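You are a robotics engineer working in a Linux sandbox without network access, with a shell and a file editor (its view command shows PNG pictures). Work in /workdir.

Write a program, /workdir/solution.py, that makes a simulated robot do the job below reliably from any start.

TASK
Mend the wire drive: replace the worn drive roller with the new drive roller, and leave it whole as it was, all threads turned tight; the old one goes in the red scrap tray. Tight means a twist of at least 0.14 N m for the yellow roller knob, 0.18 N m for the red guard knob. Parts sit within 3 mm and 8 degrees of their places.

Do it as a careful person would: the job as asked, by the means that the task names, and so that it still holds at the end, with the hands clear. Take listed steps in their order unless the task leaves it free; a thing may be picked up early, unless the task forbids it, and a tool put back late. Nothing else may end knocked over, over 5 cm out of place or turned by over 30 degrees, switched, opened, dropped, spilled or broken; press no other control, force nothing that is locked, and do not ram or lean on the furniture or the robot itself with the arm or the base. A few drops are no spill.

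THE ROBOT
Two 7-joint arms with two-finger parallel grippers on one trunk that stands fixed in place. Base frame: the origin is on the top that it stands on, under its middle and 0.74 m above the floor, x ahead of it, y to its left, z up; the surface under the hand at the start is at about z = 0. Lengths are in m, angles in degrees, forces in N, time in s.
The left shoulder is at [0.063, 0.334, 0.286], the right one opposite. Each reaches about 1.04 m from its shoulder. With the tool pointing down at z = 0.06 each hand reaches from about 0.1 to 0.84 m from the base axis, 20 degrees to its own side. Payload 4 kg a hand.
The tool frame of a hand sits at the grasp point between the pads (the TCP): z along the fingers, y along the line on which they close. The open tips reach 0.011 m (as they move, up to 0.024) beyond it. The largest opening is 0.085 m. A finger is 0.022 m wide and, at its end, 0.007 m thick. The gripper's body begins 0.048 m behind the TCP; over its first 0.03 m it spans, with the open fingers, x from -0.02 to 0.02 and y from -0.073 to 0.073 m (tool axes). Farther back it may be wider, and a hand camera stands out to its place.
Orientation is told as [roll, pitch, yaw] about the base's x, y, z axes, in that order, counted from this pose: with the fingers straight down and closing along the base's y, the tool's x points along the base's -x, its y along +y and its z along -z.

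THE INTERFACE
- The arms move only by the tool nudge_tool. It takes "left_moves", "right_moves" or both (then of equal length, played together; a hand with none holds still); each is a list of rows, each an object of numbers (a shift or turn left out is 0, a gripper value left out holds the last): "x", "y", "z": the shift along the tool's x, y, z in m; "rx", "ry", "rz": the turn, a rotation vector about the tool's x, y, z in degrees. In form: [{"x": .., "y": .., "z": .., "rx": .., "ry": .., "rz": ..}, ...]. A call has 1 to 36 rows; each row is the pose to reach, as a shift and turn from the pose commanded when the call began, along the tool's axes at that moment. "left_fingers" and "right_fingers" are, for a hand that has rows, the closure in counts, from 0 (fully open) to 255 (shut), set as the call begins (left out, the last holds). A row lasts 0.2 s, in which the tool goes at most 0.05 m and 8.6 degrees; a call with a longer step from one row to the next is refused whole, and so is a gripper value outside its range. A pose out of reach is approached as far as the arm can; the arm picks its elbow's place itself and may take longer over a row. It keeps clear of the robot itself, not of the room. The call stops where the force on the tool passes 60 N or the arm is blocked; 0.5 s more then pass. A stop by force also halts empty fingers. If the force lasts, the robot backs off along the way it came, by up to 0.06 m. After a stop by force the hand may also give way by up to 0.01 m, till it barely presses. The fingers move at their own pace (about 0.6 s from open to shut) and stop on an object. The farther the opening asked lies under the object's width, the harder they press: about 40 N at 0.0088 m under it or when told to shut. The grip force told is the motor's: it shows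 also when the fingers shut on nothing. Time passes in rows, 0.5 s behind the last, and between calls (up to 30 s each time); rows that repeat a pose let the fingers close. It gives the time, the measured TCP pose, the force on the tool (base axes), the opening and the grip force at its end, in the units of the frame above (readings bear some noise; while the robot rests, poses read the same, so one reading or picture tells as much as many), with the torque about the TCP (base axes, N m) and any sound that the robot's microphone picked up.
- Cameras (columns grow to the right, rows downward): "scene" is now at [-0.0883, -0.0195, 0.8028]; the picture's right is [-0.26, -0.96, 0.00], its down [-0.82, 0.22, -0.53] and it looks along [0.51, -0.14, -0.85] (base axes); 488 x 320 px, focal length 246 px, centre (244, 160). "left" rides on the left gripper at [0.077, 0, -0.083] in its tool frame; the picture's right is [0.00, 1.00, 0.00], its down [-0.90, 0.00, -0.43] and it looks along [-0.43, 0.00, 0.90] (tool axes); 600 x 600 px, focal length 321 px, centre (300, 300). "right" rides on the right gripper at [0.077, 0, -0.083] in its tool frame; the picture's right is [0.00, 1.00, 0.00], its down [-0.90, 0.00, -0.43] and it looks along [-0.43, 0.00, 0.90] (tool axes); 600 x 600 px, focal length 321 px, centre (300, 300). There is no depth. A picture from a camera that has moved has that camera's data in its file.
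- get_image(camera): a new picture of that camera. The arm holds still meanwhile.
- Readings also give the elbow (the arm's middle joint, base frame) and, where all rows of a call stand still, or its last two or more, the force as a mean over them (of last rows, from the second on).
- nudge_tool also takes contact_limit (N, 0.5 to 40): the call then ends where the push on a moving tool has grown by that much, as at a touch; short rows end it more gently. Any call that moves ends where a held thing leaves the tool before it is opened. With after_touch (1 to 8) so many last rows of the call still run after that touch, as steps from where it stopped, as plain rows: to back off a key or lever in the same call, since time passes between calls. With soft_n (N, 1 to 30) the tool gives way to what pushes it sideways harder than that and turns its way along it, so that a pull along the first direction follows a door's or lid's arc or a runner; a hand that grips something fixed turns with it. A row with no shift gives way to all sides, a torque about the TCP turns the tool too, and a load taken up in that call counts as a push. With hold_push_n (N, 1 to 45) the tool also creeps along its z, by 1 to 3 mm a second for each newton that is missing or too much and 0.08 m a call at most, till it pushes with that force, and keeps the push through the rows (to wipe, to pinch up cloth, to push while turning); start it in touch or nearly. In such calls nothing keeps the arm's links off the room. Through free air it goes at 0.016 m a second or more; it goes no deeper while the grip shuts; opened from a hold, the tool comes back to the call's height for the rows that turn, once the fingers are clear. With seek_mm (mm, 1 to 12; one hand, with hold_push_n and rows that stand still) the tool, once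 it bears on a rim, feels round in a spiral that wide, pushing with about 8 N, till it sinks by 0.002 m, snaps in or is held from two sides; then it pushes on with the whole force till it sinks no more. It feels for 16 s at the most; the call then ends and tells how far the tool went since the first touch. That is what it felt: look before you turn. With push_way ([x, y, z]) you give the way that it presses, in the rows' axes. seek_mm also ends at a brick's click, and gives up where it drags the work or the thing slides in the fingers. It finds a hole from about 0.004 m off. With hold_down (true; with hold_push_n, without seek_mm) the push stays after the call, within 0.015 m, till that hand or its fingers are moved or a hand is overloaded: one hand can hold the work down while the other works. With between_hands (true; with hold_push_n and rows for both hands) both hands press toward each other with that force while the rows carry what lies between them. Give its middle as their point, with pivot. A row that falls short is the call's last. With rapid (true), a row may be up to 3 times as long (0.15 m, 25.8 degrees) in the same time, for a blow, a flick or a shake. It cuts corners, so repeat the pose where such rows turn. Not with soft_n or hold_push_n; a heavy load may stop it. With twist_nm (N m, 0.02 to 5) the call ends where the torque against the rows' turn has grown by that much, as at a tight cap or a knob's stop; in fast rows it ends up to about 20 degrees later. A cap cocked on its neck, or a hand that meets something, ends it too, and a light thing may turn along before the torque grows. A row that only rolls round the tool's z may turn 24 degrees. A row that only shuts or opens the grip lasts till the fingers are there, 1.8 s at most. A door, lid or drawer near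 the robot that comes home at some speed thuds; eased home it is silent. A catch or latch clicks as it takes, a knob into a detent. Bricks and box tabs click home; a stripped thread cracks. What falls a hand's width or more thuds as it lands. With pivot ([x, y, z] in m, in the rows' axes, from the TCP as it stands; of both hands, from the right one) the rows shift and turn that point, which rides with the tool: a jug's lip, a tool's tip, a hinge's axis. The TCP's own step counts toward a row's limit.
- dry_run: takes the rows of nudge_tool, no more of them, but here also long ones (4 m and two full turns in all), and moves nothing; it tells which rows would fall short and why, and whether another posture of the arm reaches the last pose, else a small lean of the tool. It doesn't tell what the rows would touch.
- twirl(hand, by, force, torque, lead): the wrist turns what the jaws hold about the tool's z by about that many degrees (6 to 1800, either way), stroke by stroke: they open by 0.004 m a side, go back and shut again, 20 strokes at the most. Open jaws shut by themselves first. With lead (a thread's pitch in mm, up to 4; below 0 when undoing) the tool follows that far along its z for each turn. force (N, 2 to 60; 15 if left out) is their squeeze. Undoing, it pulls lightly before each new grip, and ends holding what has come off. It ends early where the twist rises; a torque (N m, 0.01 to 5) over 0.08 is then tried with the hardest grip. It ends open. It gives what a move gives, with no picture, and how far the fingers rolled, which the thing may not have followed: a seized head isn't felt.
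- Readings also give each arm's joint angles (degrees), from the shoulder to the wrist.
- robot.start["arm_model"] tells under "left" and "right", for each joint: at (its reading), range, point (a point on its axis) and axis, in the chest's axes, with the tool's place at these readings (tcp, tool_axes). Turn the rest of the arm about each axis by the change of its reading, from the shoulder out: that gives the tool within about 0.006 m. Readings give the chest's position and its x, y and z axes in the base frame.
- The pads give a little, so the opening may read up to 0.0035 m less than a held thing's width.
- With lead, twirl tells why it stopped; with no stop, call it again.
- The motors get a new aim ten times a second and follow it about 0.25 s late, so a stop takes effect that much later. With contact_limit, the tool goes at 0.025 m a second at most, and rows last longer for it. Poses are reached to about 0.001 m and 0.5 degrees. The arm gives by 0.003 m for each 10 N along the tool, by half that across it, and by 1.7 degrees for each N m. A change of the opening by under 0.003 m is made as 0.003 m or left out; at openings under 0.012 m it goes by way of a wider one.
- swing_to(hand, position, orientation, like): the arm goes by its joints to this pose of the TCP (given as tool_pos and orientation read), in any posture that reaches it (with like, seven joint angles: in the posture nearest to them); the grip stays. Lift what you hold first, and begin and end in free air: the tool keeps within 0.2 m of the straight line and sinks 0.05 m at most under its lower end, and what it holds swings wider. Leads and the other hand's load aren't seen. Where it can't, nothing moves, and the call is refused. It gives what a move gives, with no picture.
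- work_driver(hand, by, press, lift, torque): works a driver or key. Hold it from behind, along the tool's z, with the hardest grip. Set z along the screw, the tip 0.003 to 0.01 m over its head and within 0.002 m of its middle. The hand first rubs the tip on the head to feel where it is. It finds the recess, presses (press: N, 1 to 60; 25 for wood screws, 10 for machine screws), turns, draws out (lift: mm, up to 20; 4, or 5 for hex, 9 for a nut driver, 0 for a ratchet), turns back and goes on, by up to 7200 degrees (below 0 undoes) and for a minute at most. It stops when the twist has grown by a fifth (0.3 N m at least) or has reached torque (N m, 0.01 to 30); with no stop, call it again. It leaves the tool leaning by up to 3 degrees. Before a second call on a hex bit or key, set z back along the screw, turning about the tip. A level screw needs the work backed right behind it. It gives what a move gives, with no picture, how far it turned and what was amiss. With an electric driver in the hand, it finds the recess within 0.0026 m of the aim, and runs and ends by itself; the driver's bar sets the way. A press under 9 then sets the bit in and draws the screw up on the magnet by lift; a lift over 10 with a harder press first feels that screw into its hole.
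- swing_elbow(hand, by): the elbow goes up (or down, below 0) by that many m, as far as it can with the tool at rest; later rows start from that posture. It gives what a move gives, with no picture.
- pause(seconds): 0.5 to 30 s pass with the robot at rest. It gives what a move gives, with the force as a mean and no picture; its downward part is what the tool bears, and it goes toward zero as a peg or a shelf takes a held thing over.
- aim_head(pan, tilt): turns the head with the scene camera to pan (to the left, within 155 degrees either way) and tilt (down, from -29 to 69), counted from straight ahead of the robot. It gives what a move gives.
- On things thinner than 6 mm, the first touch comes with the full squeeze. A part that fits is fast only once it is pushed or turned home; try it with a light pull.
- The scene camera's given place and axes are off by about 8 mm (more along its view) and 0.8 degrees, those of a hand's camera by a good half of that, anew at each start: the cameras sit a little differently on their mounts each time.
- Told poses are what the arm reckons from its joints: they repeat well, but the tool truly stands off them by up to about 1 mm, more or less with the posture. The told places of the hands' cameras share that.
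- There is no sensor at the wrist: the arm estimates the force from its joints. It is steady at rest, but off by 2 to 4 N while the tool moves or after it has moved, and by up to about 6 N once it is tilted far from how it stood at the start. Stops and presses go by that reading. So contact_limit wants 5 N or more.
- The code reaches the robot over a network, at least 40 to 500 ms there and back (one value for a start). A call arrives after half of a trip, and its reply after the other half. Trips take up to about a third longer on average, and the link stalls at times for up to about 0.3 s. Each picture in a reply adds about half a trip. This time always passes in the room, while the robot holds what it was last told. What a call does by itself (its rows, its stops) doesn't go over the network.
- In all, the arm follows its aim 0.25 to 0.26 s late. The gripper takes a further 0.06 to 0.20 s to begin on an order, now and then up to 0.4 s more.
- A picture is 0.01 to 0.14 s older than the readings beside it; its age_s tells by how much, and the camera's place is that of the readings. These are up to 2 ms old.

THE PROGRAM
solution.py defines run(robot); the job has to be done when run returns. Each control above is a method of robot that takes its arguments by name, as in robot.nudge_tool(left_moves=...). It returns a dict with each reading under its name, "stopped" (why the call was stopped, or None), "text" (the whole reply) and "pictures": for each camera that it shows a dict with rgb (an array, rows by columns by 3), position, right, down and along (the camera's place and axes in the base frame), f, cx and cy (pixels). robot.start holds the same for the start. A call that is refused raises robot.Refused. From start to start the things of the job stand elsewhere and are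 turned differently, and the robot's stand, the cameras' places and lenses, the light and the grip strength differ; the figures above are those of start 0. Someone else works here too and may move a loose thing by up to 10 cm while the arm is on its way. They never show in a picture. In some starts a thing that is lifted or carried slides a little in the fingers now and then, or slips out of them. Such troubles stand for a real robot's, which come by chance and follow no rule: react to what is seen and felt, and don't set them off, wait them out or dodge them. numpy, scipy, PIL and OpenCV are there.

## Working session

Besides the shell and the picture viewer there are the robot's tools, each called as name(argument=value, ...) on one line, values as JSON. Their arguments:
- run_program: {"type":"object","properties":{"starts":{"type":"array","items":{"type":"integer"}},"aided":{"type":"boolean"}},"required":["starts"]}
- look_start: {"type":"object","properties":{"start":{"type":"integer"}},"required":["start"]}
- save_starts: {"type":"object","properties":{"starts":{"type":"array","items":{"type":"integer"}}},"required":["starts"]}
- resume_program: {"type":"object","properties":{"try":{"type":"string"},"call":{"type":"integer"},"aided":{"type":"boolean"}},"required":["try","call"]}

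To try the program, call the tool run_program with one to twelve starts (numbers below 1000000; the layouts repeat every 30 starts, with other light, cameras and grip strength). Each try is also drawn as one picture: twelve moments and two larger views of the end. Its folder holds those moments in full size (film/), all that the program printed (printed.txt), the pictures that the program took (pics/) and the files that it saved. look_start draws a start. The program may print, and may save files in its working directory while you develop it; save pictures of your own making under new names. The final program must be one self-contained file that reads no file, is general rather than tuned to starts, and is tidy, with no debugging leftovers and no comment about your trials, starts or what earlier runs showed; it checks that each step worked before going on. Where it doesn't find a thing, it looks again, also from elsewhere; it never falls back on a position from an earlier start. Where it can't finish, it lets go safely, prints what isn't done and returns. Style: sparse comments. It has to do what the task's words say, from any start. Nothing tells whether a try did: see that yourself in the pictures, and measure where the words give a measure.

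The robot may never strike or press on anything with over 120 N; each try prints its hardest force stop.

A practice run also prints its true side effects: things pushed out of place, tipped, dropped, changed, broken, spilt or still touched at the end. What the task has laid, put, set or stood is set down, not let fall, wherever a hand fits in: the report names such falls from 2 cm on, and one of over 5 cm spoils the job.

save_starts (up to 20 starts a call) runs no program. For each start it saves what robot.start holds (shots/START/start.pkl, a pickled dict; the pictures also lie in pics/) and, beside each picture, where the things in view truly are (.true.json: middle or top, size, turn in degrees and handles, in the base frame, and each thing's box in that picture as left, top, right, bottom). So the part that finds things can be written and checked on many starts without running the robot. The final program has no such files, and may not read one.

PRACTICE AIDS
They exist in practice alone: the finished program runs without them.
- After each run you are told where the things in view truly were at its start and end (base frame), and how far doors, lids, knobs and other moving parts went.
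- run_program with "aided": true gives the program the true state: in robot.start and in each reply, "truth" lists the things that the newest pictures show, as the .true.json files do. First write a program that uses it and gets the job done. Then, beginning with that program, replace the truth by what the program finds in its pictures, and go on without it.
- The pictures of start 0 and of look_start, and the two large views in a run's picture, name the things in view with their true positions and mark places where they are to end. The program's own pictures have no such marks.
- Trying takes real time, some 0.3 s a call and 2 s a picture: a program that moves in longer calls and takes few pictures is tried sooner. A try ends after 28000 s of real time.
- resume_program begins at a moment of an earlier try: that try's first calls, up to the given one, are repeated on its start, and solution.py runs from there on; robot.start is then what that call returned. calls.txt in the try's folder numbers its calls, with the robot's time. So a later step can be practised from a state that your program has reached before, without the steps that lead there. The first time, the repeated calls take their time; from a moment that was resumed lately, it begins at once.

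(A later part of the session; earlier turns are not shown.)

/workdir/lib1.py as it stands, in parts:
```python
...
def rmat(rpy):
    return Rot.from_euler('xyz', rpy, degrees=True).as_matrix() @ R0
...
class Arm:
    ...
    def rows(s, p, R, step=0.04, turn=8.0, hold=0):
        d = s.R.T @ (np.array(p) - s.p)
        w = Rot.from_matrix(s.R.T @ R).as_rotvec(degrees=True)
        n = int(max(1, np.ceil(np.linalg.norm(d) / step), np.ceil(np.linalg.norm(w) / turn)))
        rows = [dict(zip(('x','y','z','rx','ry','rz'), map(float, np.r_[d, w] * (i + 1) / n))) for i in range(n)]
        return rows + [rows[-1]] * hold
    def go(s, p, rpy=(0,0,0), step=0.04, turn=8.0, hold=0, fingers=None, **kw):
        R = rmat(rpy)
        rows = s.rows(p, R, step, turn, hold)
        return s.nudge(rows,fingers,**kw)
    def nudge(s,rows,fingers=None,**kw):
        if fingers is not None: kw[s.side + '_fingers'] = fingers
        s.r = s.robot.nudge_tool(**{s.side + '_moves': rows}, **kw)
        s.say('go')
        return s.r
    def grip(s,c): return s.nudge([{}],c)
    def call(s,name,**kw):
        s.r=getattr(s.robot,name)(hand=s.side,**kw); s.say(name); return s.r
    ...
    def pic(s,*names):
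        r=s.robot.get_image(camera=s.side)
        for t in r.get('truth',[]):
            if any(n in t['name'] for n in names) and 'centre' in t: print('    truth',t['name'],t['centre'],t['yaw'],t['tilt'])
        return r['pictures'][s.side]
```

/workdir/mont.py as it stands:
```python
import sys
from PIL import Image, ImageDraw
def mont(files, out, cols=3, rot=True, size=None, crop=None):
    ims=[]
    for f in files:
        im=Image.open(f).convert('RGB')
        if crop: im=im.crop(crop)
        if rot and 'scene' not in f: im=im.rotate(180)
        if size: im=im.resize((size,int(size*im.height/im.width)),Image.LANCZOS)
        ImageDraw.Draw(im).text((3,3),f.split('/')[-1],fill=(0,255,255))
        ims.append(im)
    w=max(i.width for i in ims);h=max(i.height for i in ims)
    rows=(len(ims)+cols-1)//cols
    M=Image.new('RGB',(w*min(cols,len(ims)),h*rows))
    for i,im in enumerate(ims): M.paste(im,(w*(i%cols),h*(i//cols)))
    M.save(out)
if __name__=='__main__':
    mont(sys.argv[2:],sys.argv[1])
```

```bash
cd /workdir; tail -3 runs/009_start0/calls.txt; cat lib1.py > solution.py; cat >> solution.py <<'EOF'
def run(robot):
    L, A = Arm(robot,'left'), Arm(robot,'right')
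    A.say=lambda t:None
    A.go([0.325,-0.115,0.18],(0,0,66))
    A.call('swing_to',position=[0.325,-0.115,0.18],orientation=[0,0,0],like=[39,15,0,100,0,60,141])
    A.go([0.325,-0.115,0.115],(0,0,0),step=0.01,hold=2)
    def rep(tag):
        r=A.r
        t=[t for t in robot.get_image(camera='right')['truth'] if 'yellow r' in t['name']][0]
        extra=[l for l in r['text'].split('\n') if not l.startswith(('t:','left_','right_','chest','head pan','left joints','right joints'))]
        print(tag,r['right_orientation'][2],'Tz',r['right_ft_torque'][2],'w',r['right_width'],'knob',t['yaw'],t['centre'][2],extra)
    rep('open'); A.grip(255); rep('shut')
    for k in range(40):
        A.nudge([{'rz':1.5},{'rz':3},{'rz':3},{'rz':3}]); rep(k)
EOF
```

```text
121 655.7 s get_image
122 724.6 s twirl
123 724.7 s get_image
```

resume_program(try="runs/009_start0", call=123, aided=true)

```text
start 0: the program ran to its end; ended at 806 s after 86 calls; force stops 0; side effects: wd roller knob is still touched; picture: runs/010_start0/film.png
truly, at the start (base frame, m): new drive roller middle [0.244, -0.007, 0.006], turned 36.0 degrees; clear roller guard middle [0.325, -0.115, 0.108], turned -90.0 degrees; yellow roller knob middle [0.325, -0.115, 0.097], turned -90.0 degrees; red guard knob middle [0.325, -0.06, 0.122], turned -90.0 degrees; worn drive roller middle [0.325, -0.115, 0.082], turned -90.0 degrees; red scrap tray top [0.3, -0.34, 0.004], turned -90.0 degrees; drive leaflet middle [0.517, -0.076, 0.133], turned -96.0 degrees; red scrap tray middle [0.3, -0.34, 0.015], turned -90.0 degrees; mains rocker middle [0.395, 0.205, 0.017], turned -110.0 degrees
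truly, at the end (base frame, m): new drive roller middle [0.325, -0.115, 0.082], turned 90.0 degrees; clear roller guard middle [0.17, 0.06, 0.006], turned -90.0 degrees; yellow roller knob middle [0.325, -0.115, 0.097], turned -81.0 degrees; red guard knob middle [0.2, -0.101, 0.009], turned 0.0 degrees; worn drive roller middle [0.31, -0.34, 0.01], turned -90.0 degrees; red scrap tray top [0.3, -0.34, 0.004], turned -90.0 degrees; drive leaflet middle [0.517, -0.076, 0.133], turned -96.0 degrees; red scrap tray middle [0.3, -0.34, 0.015], turned -90.0 degrees; blue pointer knob middle [0.317, 0.205, 0.011], turned -130.0 degrees; mains rocker middle [0.395, 0.205, 0.017], turned -110.0 degrees; red cable socket middle [0.24, 0.205, 0.017], turned -90.0 degrees; yellow lamp lens middle [0.37, 0.28, 0.019], turned -90.0 degrees; green lamp lens middle [0.325, 0.28, 0.019], turned -90.0 degrees; panel fuse middle [0.28, 0.28, 0.023], turned 180.0 degrees; panel leaflet middle [0.579, 0.465, 0.133], turned -90.0 degrees
open 0.2 Tz 0.13 w 0.0393 knob -76.0 0.097 []
shut 0.2 Tz 0.11 w 0.026 knob -76.0 0.097 []
0 -2.2 Tz 0.27 w 0.026 knob -78.0 0.097 []
1 -5.4 Tz 0.35 w 0.026 knob -81.0 0.097 []
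2 -8.1 Tz 0.56 w 0.0265 knob -81.0 0.097 []
3 -10.7 Tz 0.72 w 0.0265 knob -81.0 0.097 []
4 -14.1 Tz 0.56 w 0.0269 knob -81.0 0.097 []
5 -17.1 Tz 0.5 w 0.0269 knob -81.0 0.097 []
6 -20.1 Tz 0.42 w 0.0269 knob -81.0 0.097 []
7 -23.2 Tz 0.33 w 0.0269 knob -81.0 0.097 []
8 -26.4 Tz 0.3 w 0.0269 knob -81.0 0.097 []
9 -29.6 Tz 0.19 w 0.0269 knob -81.0 0.097 []
10 -32.5 Tz 0.1 w 0.0265 knob -81.0 0.097 []
11 -35.2 Tz 0.31 w 0.026 knob -81.0 0.097 []
12 -38.2 Tz 0.46 w 0.0265 knob -81.0 0.097 []
13 -40.7 Tz 0.52 w 0.0265 knob -81.0 0.097 []
14 -44.0 Tz 0.43 w 0.0269 knob -81.0 0.097 []
15 -47.1 Tz 0.41 w 0.0269 knob -81.0 0.097 []
16 -50.3 Tz 0.32 w 0.0269 knob -81.0 0.097 []
17 -53.4 Tz 0.21 w 0.0269 knob -81.0 0.097 []
18 -56.3 Tz 0.22 w 0.0269 knob -81.0 0.097 []
19 -59.4 Tz 0.19 w 0.0269 knob -81.0 0.097 []
20 -62.7 Tz 0.15 w 0.0265 knob -81.0 0.097 []
21 -65.5 Tz 0.34 w 0.026 knob -81.0 0.097 []
22 -68.0 Tz 0.45 w 0.026 knob -81.0 0.097 []
23 -70.7 Tz 0.63 w 0.0265 knob -81.0 0.097 []
24 -73.8 Tz 0.49 w 0.0269 knob -81.0 0.097 []
25 -77.1 Tz 0.39 w 0.0269 knob -81.0 0.097 []
26 -80.3 Tz 0.35 w 0.0269 knob -81.0 0.097 []
27 -83.1 Tz 0.26 w 0.0269 knob -81.0 0.097 []
28 -86.5 Tz 0.16 w 0.0269 knob -81.0 0.097 []
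29 -89.5 Tz 0.12 w 0.0269 knob -81.0 0.097 []
30 -92.5 Tz 0.02 w 0.0265 knob -81.0 0.097 []
31 -95.4 Tz 0.16 w 0.026 knob -81.0 0.097 []
32 -98.0 Tz 0.38 w 0.026 knob -81.0 0.097 []
33 -100.6 Tz 0.51 w 0.0265 knob -81.0 0.097 []
34 -103.9 Tz 0.4 w 0.0269 knob -81.0 0.097 []
35 -107.3 Tz 0.37 w 0.0269 knob -81.0 0.097 []
36 -110.4 Tz 0.34 w 0.0269 knob -81.0 0.097 []
37 -113.2 Tz 0.31 w 0.0269 knob -81.0 0.097 []
38 -116.4 Tz 0.26 w 0.0269 knob -81.0 0.097 []
39 -119.7 Tz 0.22 w 0.0269 knob -81.0 0.097 []
```

```bash
cd /workdir;  cut -c1-190 runs/010_start0/printed.txt
```

```text
open 0.2 Tz 0.13 w 0.0393 knob -76.0 0.097 []
shut 0.2 Tz 0.11 w 0.026 knob -76.0 0.097 []
0 -2.2 Tz 0.27 w 0.026 knob -78.0 0.097 []
1 -5.4 Tz 0.35 w 0.026 knob -81.0 0.097 []
2 -8.1 Tz 0.56 w 0.0265 knob -81.0 0.097 []
3 -10.7 Tz 0.72 w 0.0265 knob -81.0 0.097 []
4 -14.1 Tz 0.56 w 0.0269 knob -81.0 0.097 []
5 -17.1 Tz 0.5 w 0.0269 knob -81.0 0.097 []
6 -20.1 Tz 0.42 w 0.0269 knob -81.0 0.097 []
7 -23.2 Tz 0.33 w 0.0269 knob -81.0 0.097 []
8 -26.4 Tz 0.3 w 0.0269 knob -81.0 0.097 []
9 -29.6 Tz 0.19 w 0.0269 knob -81.0 0.097 []
10 -32.5 Tz 0.1 w 0.0265 knob -81.0 0.097 []
11 -35.2 Tz 0.31 w 0.026 knob -81.0 0.097 []
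12 -38.2 Tz 0.46 w 0.0265 knob -81.0 0.097 []
13 -40.7 Tz 0.52 w 0.0265 knob -81.0 0.097 []
14 -44.0 Tz 0.43 w 0.0269 knob -81.0 0.097 []
15 -47.1 Tz 0.41 w 0.0269 knob -81.0 0.097 []
16 -50.3 Tz 0.32 w 0.0269 knob -81.0 0.097 []
17 -53.4 Tz 0.21 w 0.0269 knob -81.0 0.097 []
18 -56.3 Tz 0.22 w 0.0269 knob -81.0 0.097 []
19 -59.4 Tz 0.19 w 0.0269 knob -81.0 0.097 []
20 -62.7 Tz 0.15 w 0.0265 knob -81.0 0.097 []
21 -65.5 Tz 0.34 w 0.026 knob -81.0 0.097 []
22 -68.0 Tz 0.45 w 0.026 knob -81.0 0.097 []
23 -70.7 Tz 0.63 w 0.0265 knob -81.0 0.097 []
24 -73.8 Tz 0.49 w 0.0269 knob -81.0 0.097 []
25 -77.1 Tz 0.39 w 0.0269 knob -81.0 0.097 []
26 -80.3 Tz 0.35 w 0.0269 knob -81.0 0.097 []
27 -83.1 Tz 0.26 w 0.0269 knob -81.0 0.097 []
28 -86.5 Tz 0.16 w 0.0269 knob -81.0 0.097 []
29 -89.5 Tz 0.12 w 0.0269 knob -81.0 0.097 []
30 -92.5 Tz 0.02 w 0.0265 knob -81.0 0.097 []
31 -95.4 Tz 0.16 w 0.026 knob -81.0 0.097 []
32 -98.0 Tz 0.38 w 0.026 knob -81.0 0.097 []
33 -100.6 Tz 0.51 w 0.0265 knob -81.0 0.097 []
34 -103.9 Tz 0.4 w 0.0269 knob -81.0 0.097 []
35 -107.3 Tz 0.37 w 0.0269 knob -81.0 0.097 []
36 -110.4 Tz 0.34 w 0.0269 knob -81.0 0.097 []
37 -113.2 Tz 0.31 w 0.0269 knob -81.0 0.097 []
38 -116.4 Tz 0.26 w 0.0269 knob -81.0 0.097 []
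39 -119.7 Tz 0.22 w 0.0269 knob -81.0 0.097 []
```

```bash
cd /workdir
cat lib1.py > solution.py; cat >> solution.py <<'EOF'
def run(robot):
    T={t['name']:t for t in robot.start['truth'] if 'centre' in t}
    D=np.array(T['worn drive roller']['centre']); D[2]=0
    N=np.array(T['new drive roller']['centre']); N[2]=0
    L, A = Arm(robot,'left'), Arm(robot,'right')
    L.go([0.38,0.33,0.40])
    robot.aim_head(pan=-15,tilt=62)
    robot.get_image(camera='scene')
    A.call('swing_to',position=[D[0],D[1],0.32],orientation=[0,0,0],like=[39,15,0,100,0,60,141])
    K=D+[0,0.055,0]
    for p,yaw in (((0,-0.055,0.28),0),((0,0,0.22),0),((0,0,0.155),0),((0,0,0.155),-90),((0,0,0.155),-180),((0,0,0.24),-180),((0,-0.06,0.20),-135),((0,0,0.24),-90),((0,-0.055,0.155),-90),((0.03,-0.055,0.17),0)):
        if yaw==-180: yaw=-179
        A.go(K+p,(0,0,yaw),hold=2); A.pic()
    A.go([0.27,0.0,0.30],(0,0,0),hold=1); A.pic()
    A.go([0.30,-0.25,0.30],(0,0,0),hold=1); A.pic()
    A.go([0.27,0.0,0.30],(0,0,-90),hold=1); A.pic()
    tgt=N+[0,0,0.17]
    r=robot.dry_run(right_moves=A.rows(tgt,rmat((0,0,-90)))+A.rows(N+[0,0,0.025],rmat((0,0,-90)),step=0.1,turn=100)[-1:])
    print({k:v for k,v in r.items() if k!='truth'})
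    A.go(tgt,(0,0,-90),hold=1); A.pic()
    for k in range(4):
        A.go(tgt,(0,0,-90),hold=1)
    for k in range(3):
        A.nudge([{'x':0.0002}]*2)
    A.call('swing_elbow',by=0.3)
EOF
```

```text
(no output)
```

run_program(starts=[3,6,10,14,17,22], aided=true)

```text
start 3: the program ran to its end; ended at 67 s after 41 calls; force stops 0; side effects: none; picture: runs/011_start3/film.png
truly, at the start (base frame, m): new drive roller middle [0.237, -0.081, 0.006], turned 19.0 degrees; clear roller guard middle [0.325, -0.165, 0.108], turned -90.0 degrees; yellow roller knob middle [0.325, -0.165, 0.097], turned -90.0 degrees; red guard knob middle [0.325, -0.11, 0.122], turned -90.0 degrees; worn drive roller middle [0.325, -0.165, 0.082], turned -90.0 degrees; red scrap tray top [0.3, -0.39, 0.004], turned -90.0 degrees; drive leaflet middle [0.533, -0.179, 0.133], turned -101.0 degrees; red scrap tray middle [0.3, -0.39, 0.015], turned -90.0 degrees; mains rocker middle [0.395, 0.155, 0.017], turned -110.0 degrees; blue pointer knob middle [0.317, 0.155, 0.011], turned -130.0 degrees
truly, at the end (base frame, m): new drive roller middle [0.237, -0.081, 0.006], turned 19.0 degrees; clear roller guard middle [0.325, -0.165, 0.108], turned -90.0 degrees; yellow roller knob middle [0.325, -0.165, 0.097], turned -90.0 degrees; red guard knob middle [0.325, -0.11, 0.122], turned -90.0 degrees; worn drive roller middle [0.325, -0.165, 0.082], turned -90.0 degrees; red scrap tray top [0.3, -0.39, 0.004], turned -90.0 degrees; red cable socket middle [0.24, 0.155, 0.017], turned -90.0 degrees; blue pointer knob middle [0.317, 0.155, 0.011], turned -130.0 degrees; drive leaflet middle [0.533, -0.179, 0.133], turned -101.0 degrees; mains rocker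 middle [0.395, 0.155, 0.017], turned -110.0 degrees; panel fuse middle [0.28, 0.23, 0.023], turned 180.0 degrees; red scrap tray middle [0.3, -0.39, 0.015], turned -90.0 degrees; green lamp lens middle [0.325, 0.23, 0.019], turned -90.0 degrees; yellow lamp lens middle [0.37, 0.23, 0.019], turned -90.0 degrees; panel leaflet middle [0.579, 0.415, 0.133], turned -90.0 degrees
, 23, 110, -5, 62, -33] None
go 39.6 [0.3256, -0.1701, 0.2001] [0.4, 0.1, -135.0] F [-0.1, 1.8, 0.9] T [-0.38, -0.07, -0.05] w 0.0851 0.0 J [48, 8, 19, 120, -3, 52, 18] None
go 42.1 [0.3248, -0.1102, 0.2404] [0.0, 0.0, -90.0] F [0.5, -1.4, 0.2] T [0.11, -0.07, 0.0] w 0.0851 0.2 J [48, 9, 10, 110, -2, 61, 53] None
go 44.1 [0.3252, -0.1645, 0.1544] [0.0, 0.0, -90.0] F [0.0, -1.9, 0.6] T [0.26, -0.09, 0.04] w 0.0851 0.1 J [44, 14, 14, 124, -5, 43, 64] None
go 47.8 [0.3547, -0.1646, 0.17] [0.2, 0.2, -0.1] F [-0.7, 0.6, 1.2] T [-0.16, -0.04, -0.04] w 0.0851 0.0 J [26, 15, -3, 118, 1, 47, 150] None
go 50.2 [0.2703, -0.0002, 0.2999] [0.1, 0.0, -0.1] F [0.5, 0.0, 0.5] T [-0.07, 0.18, -0.03] w 0.0851 0.2 J [47, 13, -13, 94, 3, 74, 119] None
go 52.7 [0.2997, -0.2502, 0.3007] [0.2, 0.0, -0.1] F [2.1, -0.7, -0.4] T [0.16, 0.32, 0.0] w 0.0851 0.0 J [23, -7, 4, 114, 0, 73, 161] None
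go 56.3 [0.2692, 0.0003, 0.2979] [0.2, -0.4, -89.7] F [0.6, -0.9, -1.0] T [0.12, 0.17, -0.16] w 0.0851 0.1 J [50, 13, -10, 94, 3, 74, 30] None
{'stopped': None, 'text': 'every row is in reach', 'every row is in reach': '', 'pictures': {}}
go 58.4 [0.2368, -0.0818, 0.1705] [-0.3, 0.1, -90.1] F [-0.4, -1.2, -0.2] T [0.13, -0.03, -0.07] w 0.0851 0.1 J [46, 11, -10, 123, 2, 46, 33] None
go 59.8 [0.2372, -0.0807, 0.1696] [0.2, 0.0, -90.1] F [0.8, -1.7, 0.1] T [0.29, 0.03, -0.1] w 0.0851 0.0 J [46, 11, -10, 123, 3, 46, 32] None
go 60.8 [0.2372, -0.0803, 0.1707] [0.2, 0.0, -90.1] F [0.5, -2.0, -0.6] T [0.34, -0.01, -0.18] w 0.0851 0.1 J [46, 11, -10, 123, 3, 46, 32] None
go 61.9 [0.2369, -0.0815, 0.1697] [-0.3, 0.1, -89.6] F [0.8, -1.8, 0.7] T [0.08, -0.02, -0.14] w 0.0851 0.1 J [46, 11, -10, 123, 2, 46, 34] None
go 63.0 [0.2368, -0.0815, 0.1697] [0.2, 0.0, -90.1] F [-0.2, -2.2, 0.3] T [0.26, -0.07, -0.2] w 0.0851 0.1 J [46, 11, -10, 123, 3, 46, 32] None
go 64.0 [0.2369, -0.0814, 0.1698] [0.2, 0.0, -90.1] F [-0.2, -2.2, 0.3] T [0.25, -0.08, -0.19] w 0.0851 0.0 J [46, 11, -10, 123, 3, 46, 32] None
go 65.1 [0.2364, -0.0808, 0.1697] [0.2, 0.0, -90.1] F [0.3, -1.4, 0.2] T [0.11, -0.07, -0.18] w 0.0851 0.1 J [46, 11, -10, 123, 3, 46, 32] None
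go 66.2 [0.2365, -0.0807, 0.1698] [0.2, 0.0, -90.1] F [0.3, -1.4, 0.2] T [0.13, -0.07, -0.19] w 0.0851 0.1 J [46, 11, -10, 123, 3, 46, 32] None
swing_elbow 67.1 [0.2364, -0.0807, 0.1698] [0.2, 0.0, -90.1] F [0.3, -1.4, 0.1] T [0.12, -0.06, -0.2] w 0.0851 0.0 J [46, 11, -10, 123, 3, 46, 32] None
    | right hand out of reach, approached as far as the arm can: row 1

start 6: the program ran to its end; ended at 65 s after 41 calls; force stops 0; side effects: none; picture: runs/011_start6/film.png
truly, at the start (base frame, m): new drive roller middle [0.111, 0.005, 0.006], turned -56.0 degrees; clear roller guard middle [0.325, -0.165, 0.108], turned -90.0 degrees; yellow roller knob middle [0.325, -0.165, 0.097], turned -90.0 degrees; red guard knob middle [0.325, -0.11, 0.122], turned -90.0 degrees; worn drive roller middle [0.325, -0.165, 0.082], turned -90.0 degrees; red scrap tray top [0.3, -0.39, 0.004], turned -90.0 degrees; drive leaflet middle [0.53, -0.126, 0.133], turned -79.0 degrees; red scrap tray middle [0.3, -0.39, 0.015], turned -90.0 degrees; mains rocker middle [0.395, 0.155, 0.017], turned -110.0 degrees; blue pointer knob middle [0.317, 0.155, 0.011], turned -130.0 degrees
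truly, at the end (base frame, m): new drive roller middle [0.111, 0.005, 0.006], turned -56.0 degrees; clear roller guard middle [0.325, -0.165, 0.108], turned -90.0 degrees; yellow roller knob middle [0.325, -0.165, 0.097], turned -90.0 degrees; red guard knob middle [0.325, -0.11, 0.122], turned -90.0 degrees; worn drive roller middle [0.325, -0.165, 0.082], turned -90.0 degrees; red scrap tray top [0.3, -0.39, 0.004], turned -90.0 degrees; red cable socket middle [0.24, 0.155, 0.017], turned -90.0 degrees; blue pointer knob middle [0.317, 0.155, 0.011], turned -130.0 degrees; mains rocker middle [0.395, 0.155, 0.017], turned -110.0 degrees; panel leaflet middle [0.579, 0.415, 0.133], turned -90.0 degrees; drive leaflet middle [0.53, -0.126, 0.133], turned -79.0 degrees
[44, 14, 15, 124, -5, 43, 64] None
go 46.0 [0.3543, -0.1642, 0.1702] [0.3, 0.0, 0.0] F [-0.7, -0.1, 1.5] T [-0.15, -0.12, -0.24] w 0.0851 0.1 J [27, 15, -2, 118, 0, 47, 151] None
go 48.2 [0.2698, -0.0001, 0.3002] [-0.1, -0.1, 0.0] F [-0.8, -0.2, 1.4] T [-0.04, -0.1, -0.23] w 0.0851 0.0 J [48, 13, -12, 94, 3, 74, 120] None
go 50.8 [0.3006, -0.2505, 0.2996] [0.0, 0.0, 0.0] F [-1.8, -0.5, -0.1] T [0.09, -0.06, -0.16] w 0.0851 0.1 J [24, -6, 6, 114, 1, 72, 161] None
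go 54.4 [0.2697, 0.0003, 0.2999] [0.1, -0.1, -89.9] F [0.3, 0.9, -1.0] T [-0.27, 0.04, -0.27] w 0.0851 0.1 J [50, 13, -10, 94, 2, 74, 30] None
{'stopped': None, 'text': "right hand would fall short: row 7 (row 7: the arm would meet the robot's body; short by 0.017 m and 0.0 degrees; no clear posture reaches the last pose from here; it does with the tool turned by [0.0, 15.0, 0.0] degrees about the base axes)", 'right hand would fall short': "row 7 (row 7: the arm would meet the robot's body; short by 0.017 m and 0.0 degrees; no clear posture reaches the last pose from here; it does with the tool turned by [0.0, 15.0, 0.0] degrees about the base axes)", 'pictures': {}}
go 56.8 [0.11, 0.0045, 0.1703] [0.1, -0.2, -89.8] F [1.4, 2.1, -0.1] T [-0.4, 0.29, -0.14] w 0.0851 0.0 J [68, 16, -17, 117, 6, 48, 2] None
go 58.0 [0.1119, 0.0059, 0.1696] [-0.4, 0.0, -90.3] F [1.0, 0.9, -0.2] T [-0.26, 0.19, -0.3] w 0.0851 0.0 J [67, 16, -17, 117, 6, 48, 3] None
go 59.1 [0.1106, 0.0052, 0.1707] [0.2, 0.4, -89.8] F [1.1, 0.4, 0.1] T [-0.22, 0.27, -0.32] w 0.0851 0.0 J [67, 16, -17, 118, 6, 47, 2] None
go 60.1 [0.1116, 0.0049, 0.1696] [0.1, -0.1, -89.8] F [1.0, 0.7, 0.6] T [-0.29, 0.28, -0.28] w 0.0851 0.1 J [67, 16, -17, 117, 6, 48, 2] None
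go 61.1 [0.1105, 0.0041, 0.1698] [0.1, -0.1, -90.3] F [1.7, 0.3, 0.9] T [-0.18, 0.28, -0.29] w 0.0851 0.0 J [67, 16, -17, 117, 6, 48, 2] None
go 62.2 [0.1104, 0.0047, 0.1702] [0.1, -0.1, -90.3] F [0.6, 0.0, 0.4] T [-0.24, 0.11, -0.24] w 0.0851 0.1 J [67, 16, -17, 117, 6, 48, 2] None
go 63.2 [0.1104, 0.0047, 0.1703] [0.1, -0.1, -90.3] F [0.5, 0.0, 0.5] T [-0.24, 0.11, -0.24] w 0.0851 0.1 J [67, 16, -17, 117, 6, 48, 2] None
go 64.2 [0.1104, 0.0046, 0.1703] [0.1, -0.1, -90.3] F [0.6, 0.0, 0.5] T [-0.23, 0.12, -0.25] w 0.0851 0.1 J [67, 16, -17, 117, 6, 48, 2] None
swing_elbow 65.2 [0.1104, 0.0047, 0.1703] [0.1, -0.1, -90.3] F [0.6, -0.1, 0.4] T [-0.23, 0.12, -0.24] w 0.0851 0.0 J [67, 16, -17, 117, 6, 48, 2] None
    | right hand out of reach, approached as far as the arm can: row 1

start 10: the program ran to its end; ended at 80 s after 41 calls; force stops 0; side effects: none; picture: runs/011_start10/film.png
truly, at the start (base frame, m): new drive roller middle [0.192, -0.15, 0.006], turned 137.0 degrees; clear roller guard middle [0.375, -0.165, 0.108], turned -90.0 degrees; yellow roller knob middle [0.375, -0.165, 0.097], turned -90.0 degrees; red guard knob middle [0.375, -0.11, 0.122], turned -90.0 degrees; worn drive roller middle [0.375, -0.165, 0.082], turned -90.0 degrees; red scrap tray top [0.35, -0.39, 0.004], turned -90.0 degrees; drive leaflet middle [0.584, -0.186, 0.133], turned -87.0 degrees; red scrap tray middle [0.35, -0.39, 0.015], turned -90.0 degrees; red cable socket middle [0.29, 0.155, 0.017], turned -90.0 degrees; blue pointer knob middle [0.367, 0.155, 0.011], turned -130.0 degrees; mains rocker middle [0.445, 0.155, 0.017], turned -110.0 degrees
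truly, at the end (base frame, m): new drive roller middle [0.192, -0.15, 0.006], turned 137.0 degrees; clear roller guard middle [0.375, -0.165, 0.108], turned -90.0 degrees; yellow roller knob middle [0.375, -0.165, 0.097], turned -90.0 degrees; red guard knob middle [0.375, -0.11, 0.122], turned -90.0 degrees; worn drive roller middle [0.375, -0.165, 0.082], turned -90.0 degrees; red scrap tray top [0.35, -0.39, 0.004], turned -90.0 degrees; red scrap tray middle [0.35, -0.39, 0.015], turned -90.0 degrees; red cable socket middle [0.29, 0.155, 0.017], turned -90.0 degrees; blue pointer knob middle [0.367, 0.155, 0.011], turned -130.0 degrees; green lamp lens middle [0.375, 0.23, 0.019], turned -90.0 degrees; panel fuse middle [0.33, 0.23, 0.023], turned 180.0 degrees; drive leaflet middle [0.584, -0.186, 0.133], turned -87.0 degrees; yellow lamp lens middle [0.42, 0.23, 0.019], turned -90.0 degrees; panel leaflet middle [0.629, 0.415, 0.133], turned -90.0 degrees; mains rocker middle [0.445, 0.155, 0.017], turned -110.0 degrees
 J [46, 19, 23, 117, -10, 46, 74] None
go 54.3 [0.4053, -0.1646, 0.1702] [0.2, 0.1, -0.3] F [-0.9, 0.1, 0.2] T [0.0, -0.06, -0.07] w 0.0853 0.0 J [26, 20, 2, 110, -1, 50, 155] None
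go 57.5 [0.2694, -0.0004, 0.2994] [0.2, -0.1, 0.1] F [0.3, 0.2, -0.4] T [0.07, 0.1, -0.01] w 0.0853 0.0 J [52, 12, -6, 94, 1, 74, 121] None
go 60.8 [0.2999, -0.2506, 0.3014] [0.0, 0.0, 0.0] F [0.9, 0.2, 1.0] T [0.01, 0.08, 0.03] w 0.0853 0.0 J [30, -7, 10, 114, 1, 73, 160] None
go 65.0 [0.2702, 0.0005, 0.2983] [-0.2, -0.4, -90.1] F [0.2, -0.9, 0.5] T [0.04, 0.05, -0.05] w 0.0853 0.0 J [54, 13, -5, 94, 1, 74, 31] None
{'stopped': None, 'text': 'right hand would fall short: row 7 (row 7: joint 4 at its end (1 is at the shoulder); short by 0.013 m and 0.0 degrees; no clear posture reaches the last pose from here; it does with the tool turned by [0.0, 15.0, 0.0] degrees about the base axes)', 'right hand would fall short': 'row 7 (row 7: joint 4 at its end (1 is at the shoulder); short by 0.013 m and 0.0 degrees; no clear posture reaches the last pose from here; it does with the tool turned by [0.0, 15.0, 0.0] degrees about the base axes)', 'pictures': {}}
go 68.4 [0.1921, -0.1498, 0.17] [0.4, 0.4, -89.9] F [1.1, 1.2, -0.2] T [-0.32, 0.23, -0.04] w 0.0853 0.0 J [49, 1, -5, 136, 0, 43, 36] None
go 70.5 [0.1923, -0.1496, 0.1699] [-0.3, 0.0, -89.9] F [0.5, 1.5, 0.0] T [-0.23, 0.24, 0.09] w 0.0853 0.1 J [48, 1, -5, 135, 0, 44, 37] None
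go 71.9 [0.1923, -0.1501, 0.1699] [0.2, -0.1, -89.9] F [0.6, 0.8, -0.2] T [-0.12, 0.18, 0.02] w 0.0853 0.1 J [49, 1, -5, 135, 0, 44, 36] None
go 73.2 [0.1923, -0.1501, 0.1698] [0.2, -0.1, -89.9] F [0.6, 0.8, -0.1] T [-0.11, 0.18, 0.02] w 0.0853 0.0 J [49, 1, -5, 135, 0, 44, 36] None
go 74.6 [0.192, -0.1501, 0.1699] [-0.3, 0.0, -90.4] F [0.7, 1.0, 0.0] T [-0.12, 0.18, -0.15] w 0.0853 0.0 J [48, 1, -5, 135, 0, 44, 36] None
go 76.0 [0.1921, -0.1501, 0.1699] [-0.3, 0.0, -90.4] F [0.6, 1.1, 0.1] T [-0.13, 0.17, -0.16] w 0.0853 0.1 J [48, 1, -5, 135, 0, 44, 36] None
go 77.3 [0.1921, -0.15, 0.1699] [-0.3, 0.0, -90.4] F [0.6, 1.0, 0.1] T [-0.12, 0.16, -0.16] w 0.0853 0.0 J [48, 1, -5, 135, 0, 44, 36] None
go 78.7 [0.1921, -0.1501, 0.1699] [-0.3, 0.0, -90.4] F [0.5, 1.0, 0.1] T [-0.12, 0.16, -0.15] w 0.0853 0.0 J [48, 1, -5, 135, 0, 44, 36] None
swing_elbow 79.9 [0.1921, -0.1501, 0.1699] [-0.3, 0.0, -90.4] F [0.6, 1.1, 0.1] T [-0.13, 0.17, -0.15] w 0.0853 0.0 J [48, 1, -5, 135, 0, 44, 36] None
    | right hand out of reach, approached as far as the arm can: row 1

start 14: the program crashed; ended at 0 s after 0 calls; force stops 0; side effects: none; picture: runs/011_start14/film.png
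truly, at the start (base frame, m): new drive roller middle [0.304, 0.021, 0.006], turned 127.0 degrees; clear roller guard middle [0.275, -0.165, 0.108], turned -90.0 degrees; yellow roller knob middle [0.275, -0.165, 0.097], turned -90.0 degrees; red guard knob middle [0.275, -0.11, 0.122], turned -90.0 degrees; red scrap tray top [0.25, -0.39, 0.004], turned -90.0 degrees; drive leaflet middle [0.461, -0.247, 0.133], turned -88.0 degrees; red scrap tray middle [0.25, -0.39, 0.015], turned -90.0 degrees; mains rocker middle [0.345, 0.155, 0.017], turned -110.0 degrees
truly, at the end (base frame, m): new drive roller middle [0.304, 0.021, 0.006], turned 127.0 degrees; clear roller guard middle [0.275, -0.165, 0.108], turned -90.0 degrees; yellow roller knob middle [0.275, -0.165, 0.097], turned -90.0 degrees; red guard knob middle [0.275, -0.11, 0.122], turned -90.0 degrees; red scrap tray top [0.25, -0.39, 0.004], turned -90.0 degrees; drive leaflet middle [0.461, -0.247, 0.133], turned -88.0 degrees; red scrap tray middle [0.25, -0.39, 0.015], turned -90.0 degrees; mains rocker middle [0.345, 0.155, 0.017], turned -110.0 degrees
Traceback (most recent call last):
  File "solution.py", line 45, in run
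    D=np.array(T['worn drive roller']['centre']); D[2]=0
               ~^^^^^^^^^^^^^^^^^^^^^
KeyError: 'worn drive roller'

start 17: the program ran to its end; ended at 69 s after 41 calls; force stops 0; side effects: none; picture: runs/011_start17/film.png
truly, at the start (base frame, m): new drive roller middle [0.135, -0.036, 0.006], turned 127.0 degrees; clear roller guard middle [0.275, -0.165, 0.108], turned -90.0 degrees; yellow roller knob middle [0.275, -0.165, 0.097], turned -90.0 degrees; red guard knob middle [0.275, -0.11, 0.122], turned -90.0 degrees; worn drive roller middle [0.275, -0.165, 0.082], turned -90.0 degrees; red scrap tray top [0.25, -0.39, 0.004], turned -90.0 degrees; drive leaflet middle [0.456, -0.235, 0.133], turned -89.0 degrees; red scrap tray middle [0.25, -0.39, 0.015], turned -90.0 degrees; mains rocker middle [0.345, 0.155, 0.017], turned -110.0 degrees
truly, at the end (base frame, m): new drive roller middle [0.135, -0.036, 0.006], turned 127.0 degrees; clear roller guard middle [0.275, -0.165, 0.108], turned -90.0 degrees; yellow roller knob middle [0.275, -0.165, 0.097], turned -90.0 degrees; red guard knob middle [0.275, -0.11, 0.122], turned -90.0 degrees; worn drive roller middle [0.275, -0.165, 0.082], turned -90.0 degrees; red scrap tray top [0.25, -0.39, 0.004], turned -90.0 degrees; red cable socket middle [0.19, 0.155, 0.017], turned -90.0 degrees; blue pointer knob middle [0.267, 0.155, 0.011], turned -130.0 degrees; mains rocker middle [0.345, 0.155, 0.017], turned -110.0 degrees; green lamp lens middle [0.275, 0.23, 0.019], turned -90.0 degrees; yellow lamp lens middle [0.32, 0.23, 0.019], turned -90.0 degrees; panel leaflet middle [0.529, 0.415, 0.133], turned -90.0 degrees; drive leaflet middle [0.456, -0.235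, 0.133], turned -89.0 degrees; red scrap tray middle [0.25, -0.39, 0.015], turned -90.0 degrees
, 0.04] w 0.0851 0.0 J [73, 4, 30, 116, -2, 60, -41] None
go 39.6 [0.2752, -0.1705, 0.1996] [-0.3, -0.3, -135.1] F [-1.5, 0.3, 0.8] T [0.16, -0.22, 0.21] w 0.0851 0.0 J [64, 3, 30, 126, -2, 52, 12] None
go 42.2 [0.2745, -0.1092, 0.2399] [0.1, 0.0, -89.8] F [-0.4, 0.1, 1.2] T [0.03, -0.26, 0.05] w 0.0851 0.1 J [66, 4, 22, 116, -2, 60, 47] None
go 44.3 [0.2748, -0.1654, 0.1553] [0.1, 0.0, -89.8] F [-1.0, -0.4, -0.7] T [0.06, -0.2, 0.17] w 0.0851 0.0 J [63, 9, 29, 131, -6, 41, 61] None
go 48.2 [0.3057, -0.1646, 0.1698] [0.1, 0.0, -0.3] F [-0.6, 0.9, 1.0] T [-0.19, -0.36, 0.13] w 0.0851 0.1 J [45, 10, 13, 125, -3, 45, 150] None
go 50.6 [0.2697, 0.0, 0.3004] [0.0, -0.1, 0.1] F [-1.1, 0.5, 1.3] T [-0.08, -0.45, 0.2] w 0.0851 0.0 J [64, 12, 8, 94, -2, 74, 124] None
go 53.3 [0.2989, -0.2504, 0.2992] [-0.1, 0.1, -0.3] F [0.2, 0.7, -0.2] T [-0.22, -0.17, 0.14] w 0.0851 0.2 J [47, -8, 25, 115, 4, 73, 156] None
go 56.9 [0.27, 0.0002, 0.3] [0.2, 0.1, -90.0] F [-0.7, -0.2, 0.0] T [0.18, -0.41, 0.18] w 0.0851 0.1 J [62, 12, 6, 94, -1, 74, 34] None
{'stopped': None, 'text': 'every row is in reach', 'every row is in reach': '', 'pictures': {}}
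go 59.4 [0.1341, -0.037, 0.171] [-0.3, 0.0, -90.0] F [0.5, 1.1, 0.7] T [-0.16, -0.21, 0.16] w 0.0851 0.0 J [77, 10, 2, 124, -1, 46, 16] None
go 60.8 [0.1356, -0.0363, 0.17] [0.1, -0.1, -90.0] F [0.5, 0.5, 0.4] T [-0.22, -0.06, 0.23] w 0.0851 0.0 J [77, 11, 2, 124, 0, 46, 15] None
go 62.0 [0.1346, -0.0358, 0.1703] [0.2, -0.1, -90.0] F [0.8, 0.5, 0.3] T [-0.1, 0.0, 0.13] w 0.0851 0.1 J [77, 11, 2, 124, 0, 46, 15] None
go 63.1 [0.1348, -0.0359, 0.1702] [-0.3, 0.0, -90.0] F [0.5, 0.6, 0.9] T [-0.15, -0.14, 0.12] w 0.0851 0.1 J [76, 11, 2, 124, -1, 46, 16] None
go 64.2 [0.1347, -0.0358, 0.1702] [-0.3, 0.0, -90.0] F [0.5, 0.6, 0.9] T [-0.14, -0.13, 0.13] w 0.0851 0.0 J [77, 11, 2, 124, -1, 46, 16] None
go 65.3 [0.1347, -0.0359, 0.1702] [-0.3, 0.0, -90.0] F [0.4, 0.7, 0.8] T [-0.14, -0.14, 0.13] w 0.0851 0.0 J [77, 11, 2, 124, -1, 46, 16] None
go 66.4 [0.1347, -0.0358, 0.1702] [-0.3, 0.0, -90.0] F [0.5, 0.7, 0.9] T [-0.14, -0.14, 0.11] w 0.0851 0.2 J [77, 11, 2, 124, -1, 46, 16] None
go 67.5 [0.1353, -0.0354, 0.1691] [0.1, -0.1, -89.9] F [-0.3, 0.8, 0.7] T [0.09, -0.28, 0.15] w 0.0851 0.1 J [77, 11, 2, 124, 0, 46, 15] None
swing_elbow 68.5 [0.1354, -0.0354, 0.1692] [0.2, -0.1, -89.9] F [-0.2, 0.8, 0.7] T [0.1, -0.29, 0.16] w 0.0851 0.0 J [77, 11, 2, 124, 0, 46, 15] None
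    | right hand out of reach, approached as far as the arm can: row 1

start 22: the program ran to its end; ended at 59 s after 41 calls; force stops 0; side effects: none; picture: runs/011_start22/film.png
truly, at the start (base frame, m): new drive roller middle [0.252, -0.006, 0.006], turned 68.0 degrees; clear roller guard middle [0.325, -0.115, 0.108], turned -90.0 degrees; yellow roller knob middle [0.325, -0.115, 0.097], turned -90.0 degrees; red guard knob middle [0.325, -0.06, 0.122], turned -90.0 degrees; worn drive roller middle [0.325, -0.115, 0.082], turned -90.0 degrees; red scrap tray top [0.3, -0.34, 0.004], turned -90.0 degrees; drive leaflet middle [0.56, -0.094, 0.133], turned -90.0 degrees; red scrap tray middle [0.3, -0.34, 0.015], turned -90.0 degrees; mains rocker middle [0.395, 0.205, 0.017], turned -110.0 degrees; blue pointer knob middle [0.317, 0.205, 0.011], turned -130.0 degrees
truly, at the end (base frame, m): new drive roller middle [0.252, -0.006, 0.006], turned 68.0 degrees; clear roller guard middle [0.325, -0.115, 0.108], turned -90.0 degrees; yellow roller knob middle [0.325, -0.115, 0.097], turned -90.0 degrees; red guard knob middle [0.325, -0.06, 0.122], turned -90.0 degrees; worn drive roller middle [0.325, -0.115, 0.082], turned -90.0 degrees; red scrap tray top [0.3, -0.34, 0.004], turned -90.0 degrees; red cable socket middle [0.24, 0.205, 0.017], turned -90.0 degrees; blue pointer knob middle [0.317, 0.205, 0.011], turned -130.0 degrees; mains rocker middle [0.395, 0.205, 0.017], turned -110.0 degrees; drive leaflet middle [0.56, -0.094, 0.133], turned -90.0 degrees; red scrap tray middle [0.3, -0.34, 0.015], turned -90.0 degrees; panel leaflet middle [0.579, 0.465, 0.133], turned -90.0 degrees
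0.31, 0.02] w 0.0851 0.1 J [67, 14, 27, 105, -7, 63, -37] None
go 35.5 [0.3248, -0.1198, 0.2006] [-0.2, -0.1, -135.0] F [2.5, -0.5, 0.4] T [0.12, 0.46, -0.01] w 0.0851 0.1 J [57, 12, 23, 115, -6, 54, 14] None
go 37.7 [0.3253, -0.0602, 0.2401] [0.1, -0.1, -90.2] F [2.3, 0.1, 0.3] T [-0.03, 0.34, -0.04] w 0.0851 0.1 J [56, 14, 12, 104, -3, 63, 48] None
go 39.3 [0.3253, -0.1151, 0.1549] [0.1, 0.3, -89.7] F [1.7, -0.6, 2.3] T [0.17, 0.36, 0.09] w 0.0851 0.0 J [51, 17, 15, 119, -6, 44, 59] None
go 42.8 [0.3547, -0.1145, 0.1692] [-0.2, 0.1, 0.0] F [1.5, -1.2, 0.9] T [0.0, 0.26, -0.07] w 0.0851 0.1 J [32, 18, -4, 113, 2, 49, 142] None
go 44.6 [0.2698, 0.0004, 0.3012] [-0.2, 0.0, 0.0] F [2.1, -0.6, 1.3] T [0.16, 0.2, -0.03] w 0.0851 0.1 J [48, 13, -12, 93, 3, 74, 120] None
go 46.8 [0.2994, -0.2513, 0.2983] [0.1, 0.0, 0.0] F [2.7, -0.5, 2.2] T [0.06, 0.45, -0.14] w 0.0851 0.0 J [24, -7, 6, 114, 1, 72, 161] None
go 50.0 [0.2702, 0.0011, 0.3] [0.1, -0.2, -90.2] F [2.1, -2.3, 1.1] T [0.33, 0.1, 0.06] w 0.0851 0.0 J [50, 13, -9, 93, 2, 74, 30] None
{'stopped': None, 'text': 'every row is in reach', 'every row is in reach': '', 'pictures': {}}
go 51.7 [0.252, -0.0058, 0.1707] [0.1, 0.3, -89.7] F [0.4, -0.4, 1.9] T [0.13, 0.05, 0.1] w 0.0851 0.1 J [51, 19, -10, 111, 4, 49, 27] None
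go 52.7 [0.2522, -0.0057, 0.1696] [0.0, -0.1, -90.2] F [1.5, 0.2, 3.1] T [-0.04, 0.23, 0.21] w 0.0851 0.0 J [52, 20, -10, 111, 4, 50, 26] None
go 53.7 [0.2522, -0.0056, 0.1698] [0.0, -0.1, -90.2] F [1.5, 0.2, 3.2] T [-0.04, 0.24, 0.21] w 0.0851 0.0 J [52, 20, -10, 111, 4, 50, 26] None
go 54.6 [0.2519, -0.0065, 0.171] [0.0, -0.1, -89.7] F [1.9, -1.1, 1.7] T [0.1, 0.34, 0.08] w 0.0851 0.1 J [51, 20, -10, 111, 4, 50, 27] None
go 55.6 [0.2521, -0.0058, 0.1698] [0.1, 0.4, -90.3] F [1.8, -1.0, 0.9] T [0.2, 0.32, 0.1] w 0.0851 0.0 J [51, 19, -10, 111, 4, 49, 26] None
go 56.5 [0.2521, -0.0057, 0.1698] [0.1, 0.4, -90.2] F [1.9, -1.0, 0.9] T [0.19, 0.32, 0.12] w 0.0851 0.0 J [51, 19, -10, 111, 4, 49, 26] None
go 57.5 [0.2521, -0.0057, 0.1697] [0.1, 0.4, -90.2] F [1.8, -1.0, 0.8] T [0.2, 0.32, 0.11] w 0.0851 0.0 J [51, 19, -10, 111, 4, 49, 26] None
go 58.4 [0.2521, -0.0057, 0.1698] [0.1, 0.4, -90.2] F [1.8, -1.0, 0.8] T [0.21, 0.32, 0.11] w 0.0851 0.1 J [51, 19, -10, 111, 4, 49, 26] None
swing_elbow 59.3 [0.252, -0.0057, 0.1698] [0.1, 0.4, -90.2] F [1.8, -0.9, 0.9] T [0.18, 0.31, 0.1] w 0.0851 0.1 J [51, 19, -10, 111, 4, 49, 26] None
    | right hand out of reach, approached as far as the arm can: row 1
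```

```bash
cd /workdir; ls runs; tail -11 runs/*_start6/printed.txt | cut -c1-600; grep "^{" runs/*_start10/printed.txt | cut -c1-900
```

```text
002_start1
004_start0
005_start0
006_start0
007_start0
008_start0
009_start0
010_start0
011_start10
011_start14
011_start17
011_start22
011_start3
011_start6
{'stopped': None, 'text': "right hand would fall short: row 7 (row 7: the arm would meet the robot's body; short by 0.017 m and 0.0 degrees; no clear posture reaches the last pose from here; it does with the tool turned by [0.0, 15.0, 0.0] degrees about the base axes)", 'right hand would fall short': "row 7 (row 7: the arm would meet the robot's body; short by 0.017 m and 0.0 degrees; no clear posture reaches the last pose from here; it does with the tool turned by [0.0, 15.0, 0.0] degrees about the base axes)", 'pictures': {}}
go 56.8 [0.11, 0.0045, 0.1703] [0.1, -0.2, -89.8] F [1.4, 2.1, -0.1] T [-0.4, 0.29, -0.14] w 0.0851 0.0 J [68, 16, -17, 117, 6, 48, 2] None
go 58.0 [0.1119, 0.0059, 0.1696] [-0.4, 0.0, -90.3] F [1.0, 0.9, -0.2] T [-0.26, 0.19, -0.3] w 0.0851 0.0 J [67, 16, -17, 117, 6, 48, 3] None
go 59.1 [0.1106, 0.0052, 0.1707] [0.2, 0.4, -89.8] F [1.1, 0.4, 0.1] T [-0.22, 0.27, -0.32] w 0.0851 0.0 J [67, 16, -17, 118, 6, 47, 2] None
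go 60.1 [0.1116, 0.0049, 0.1696] [0.1, -0.1, -89.8] F [1.0, 0.7, 0.6] T [-0.29, 0.28, -0.28] w 0.0851 0.1 J [67, 16, -17, 117, 6, 48, 2] None
go 61.1 [0.1105, 0.0041, 0.1698] [0.1, -0.1, -90.3] F [1.7, 0.3, 0.9] T [-0.18, 0.28, -0.29] w 0.0851 0.0 J [67, 16, -17, 117, 6, 48, 2] None
go 62.2 [0.1104, 0.0047, 0.1702] [0.1, -0.1, -90.3] F [0.6, 0.0, 0.4] T [-0.24, 0.11, -0.24] w 0.0851 0.1 J [67, 16, -17, 117, 6, 48, 2] None
go 63.2 [0.1104, 0.0047, 0.1703] [0.1, -0.1, -90.3] F [0.5, 0.0, 0.5] T [-0.24, 0.11, -0.24] w 0.0851 0.1 J [67, 16, -17, 117, 6, 48, 2] None
go 64.2 [0.1104, 0.0046, 0.1703] [0.1, -0.1, -90.3] F [0.6, 0.0, 0.5] T [-0.23, 0.12, -0.25] w 0.0851 0.1 J [67, 16, -17, 117, 6, 48, 2] None
swing_elbow 65.2 [0.1104, 0.0047, 0.1703] [0.1, -0.1, -90.3] F [0.6, -0.1, 0.4] T [-0.23, 0.12, -0.24] w 0.0851 0.0 J [67, 16, -17, 117, 6, 48, 2] None
    | right hand out of reach, approached as far as the arm can: row 1
{'stopped': None, 'text': 'right hand would fall short: row 7 (row 7: joint 4 at its end (1 is at the shoulder); short by 0.013 m and 0.0 degrees; no clear posture reaches the last pose from here; it does with the tool turned by [0.0, 15.0, 0.0] degrees about the base axes)', 'right hand would fall short': 'row 7 (row 7: joint 4 at its end (1 is at the shoulder); short by 0.013 m and 0.0 degrees; no clear posture reaches the last pose from here; it does with the tool turned by [0.0, 15.0, 0.0] degrees about the base axes)', 'pictures': {}}
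```

```bash
cd /workdir
ls runs/011_start6/pics | grep png | tr '\n' ' '; python3 -c "
from mont import mont
import glob
fs=[]
for s in (3,6,17):
    g=sorted(glob.glob(f'runs/011_start{s}/pics/*right.png'))
    fs+=[g[1],g[3],g[5],g[11]]
mont(fs,'view/a.png',cols=4,size=450)"
```

```text
000_left.png 000_right.png 000_scene.png 004_scene.png 008_right.png 010_right.png 012_right.png 015_right.png 018_right.png 020_right.png 022_right.png 025_right.png 027_right.png 030_right.png 032_right.png 034_right.png 037_right.png 040_right.png 
```

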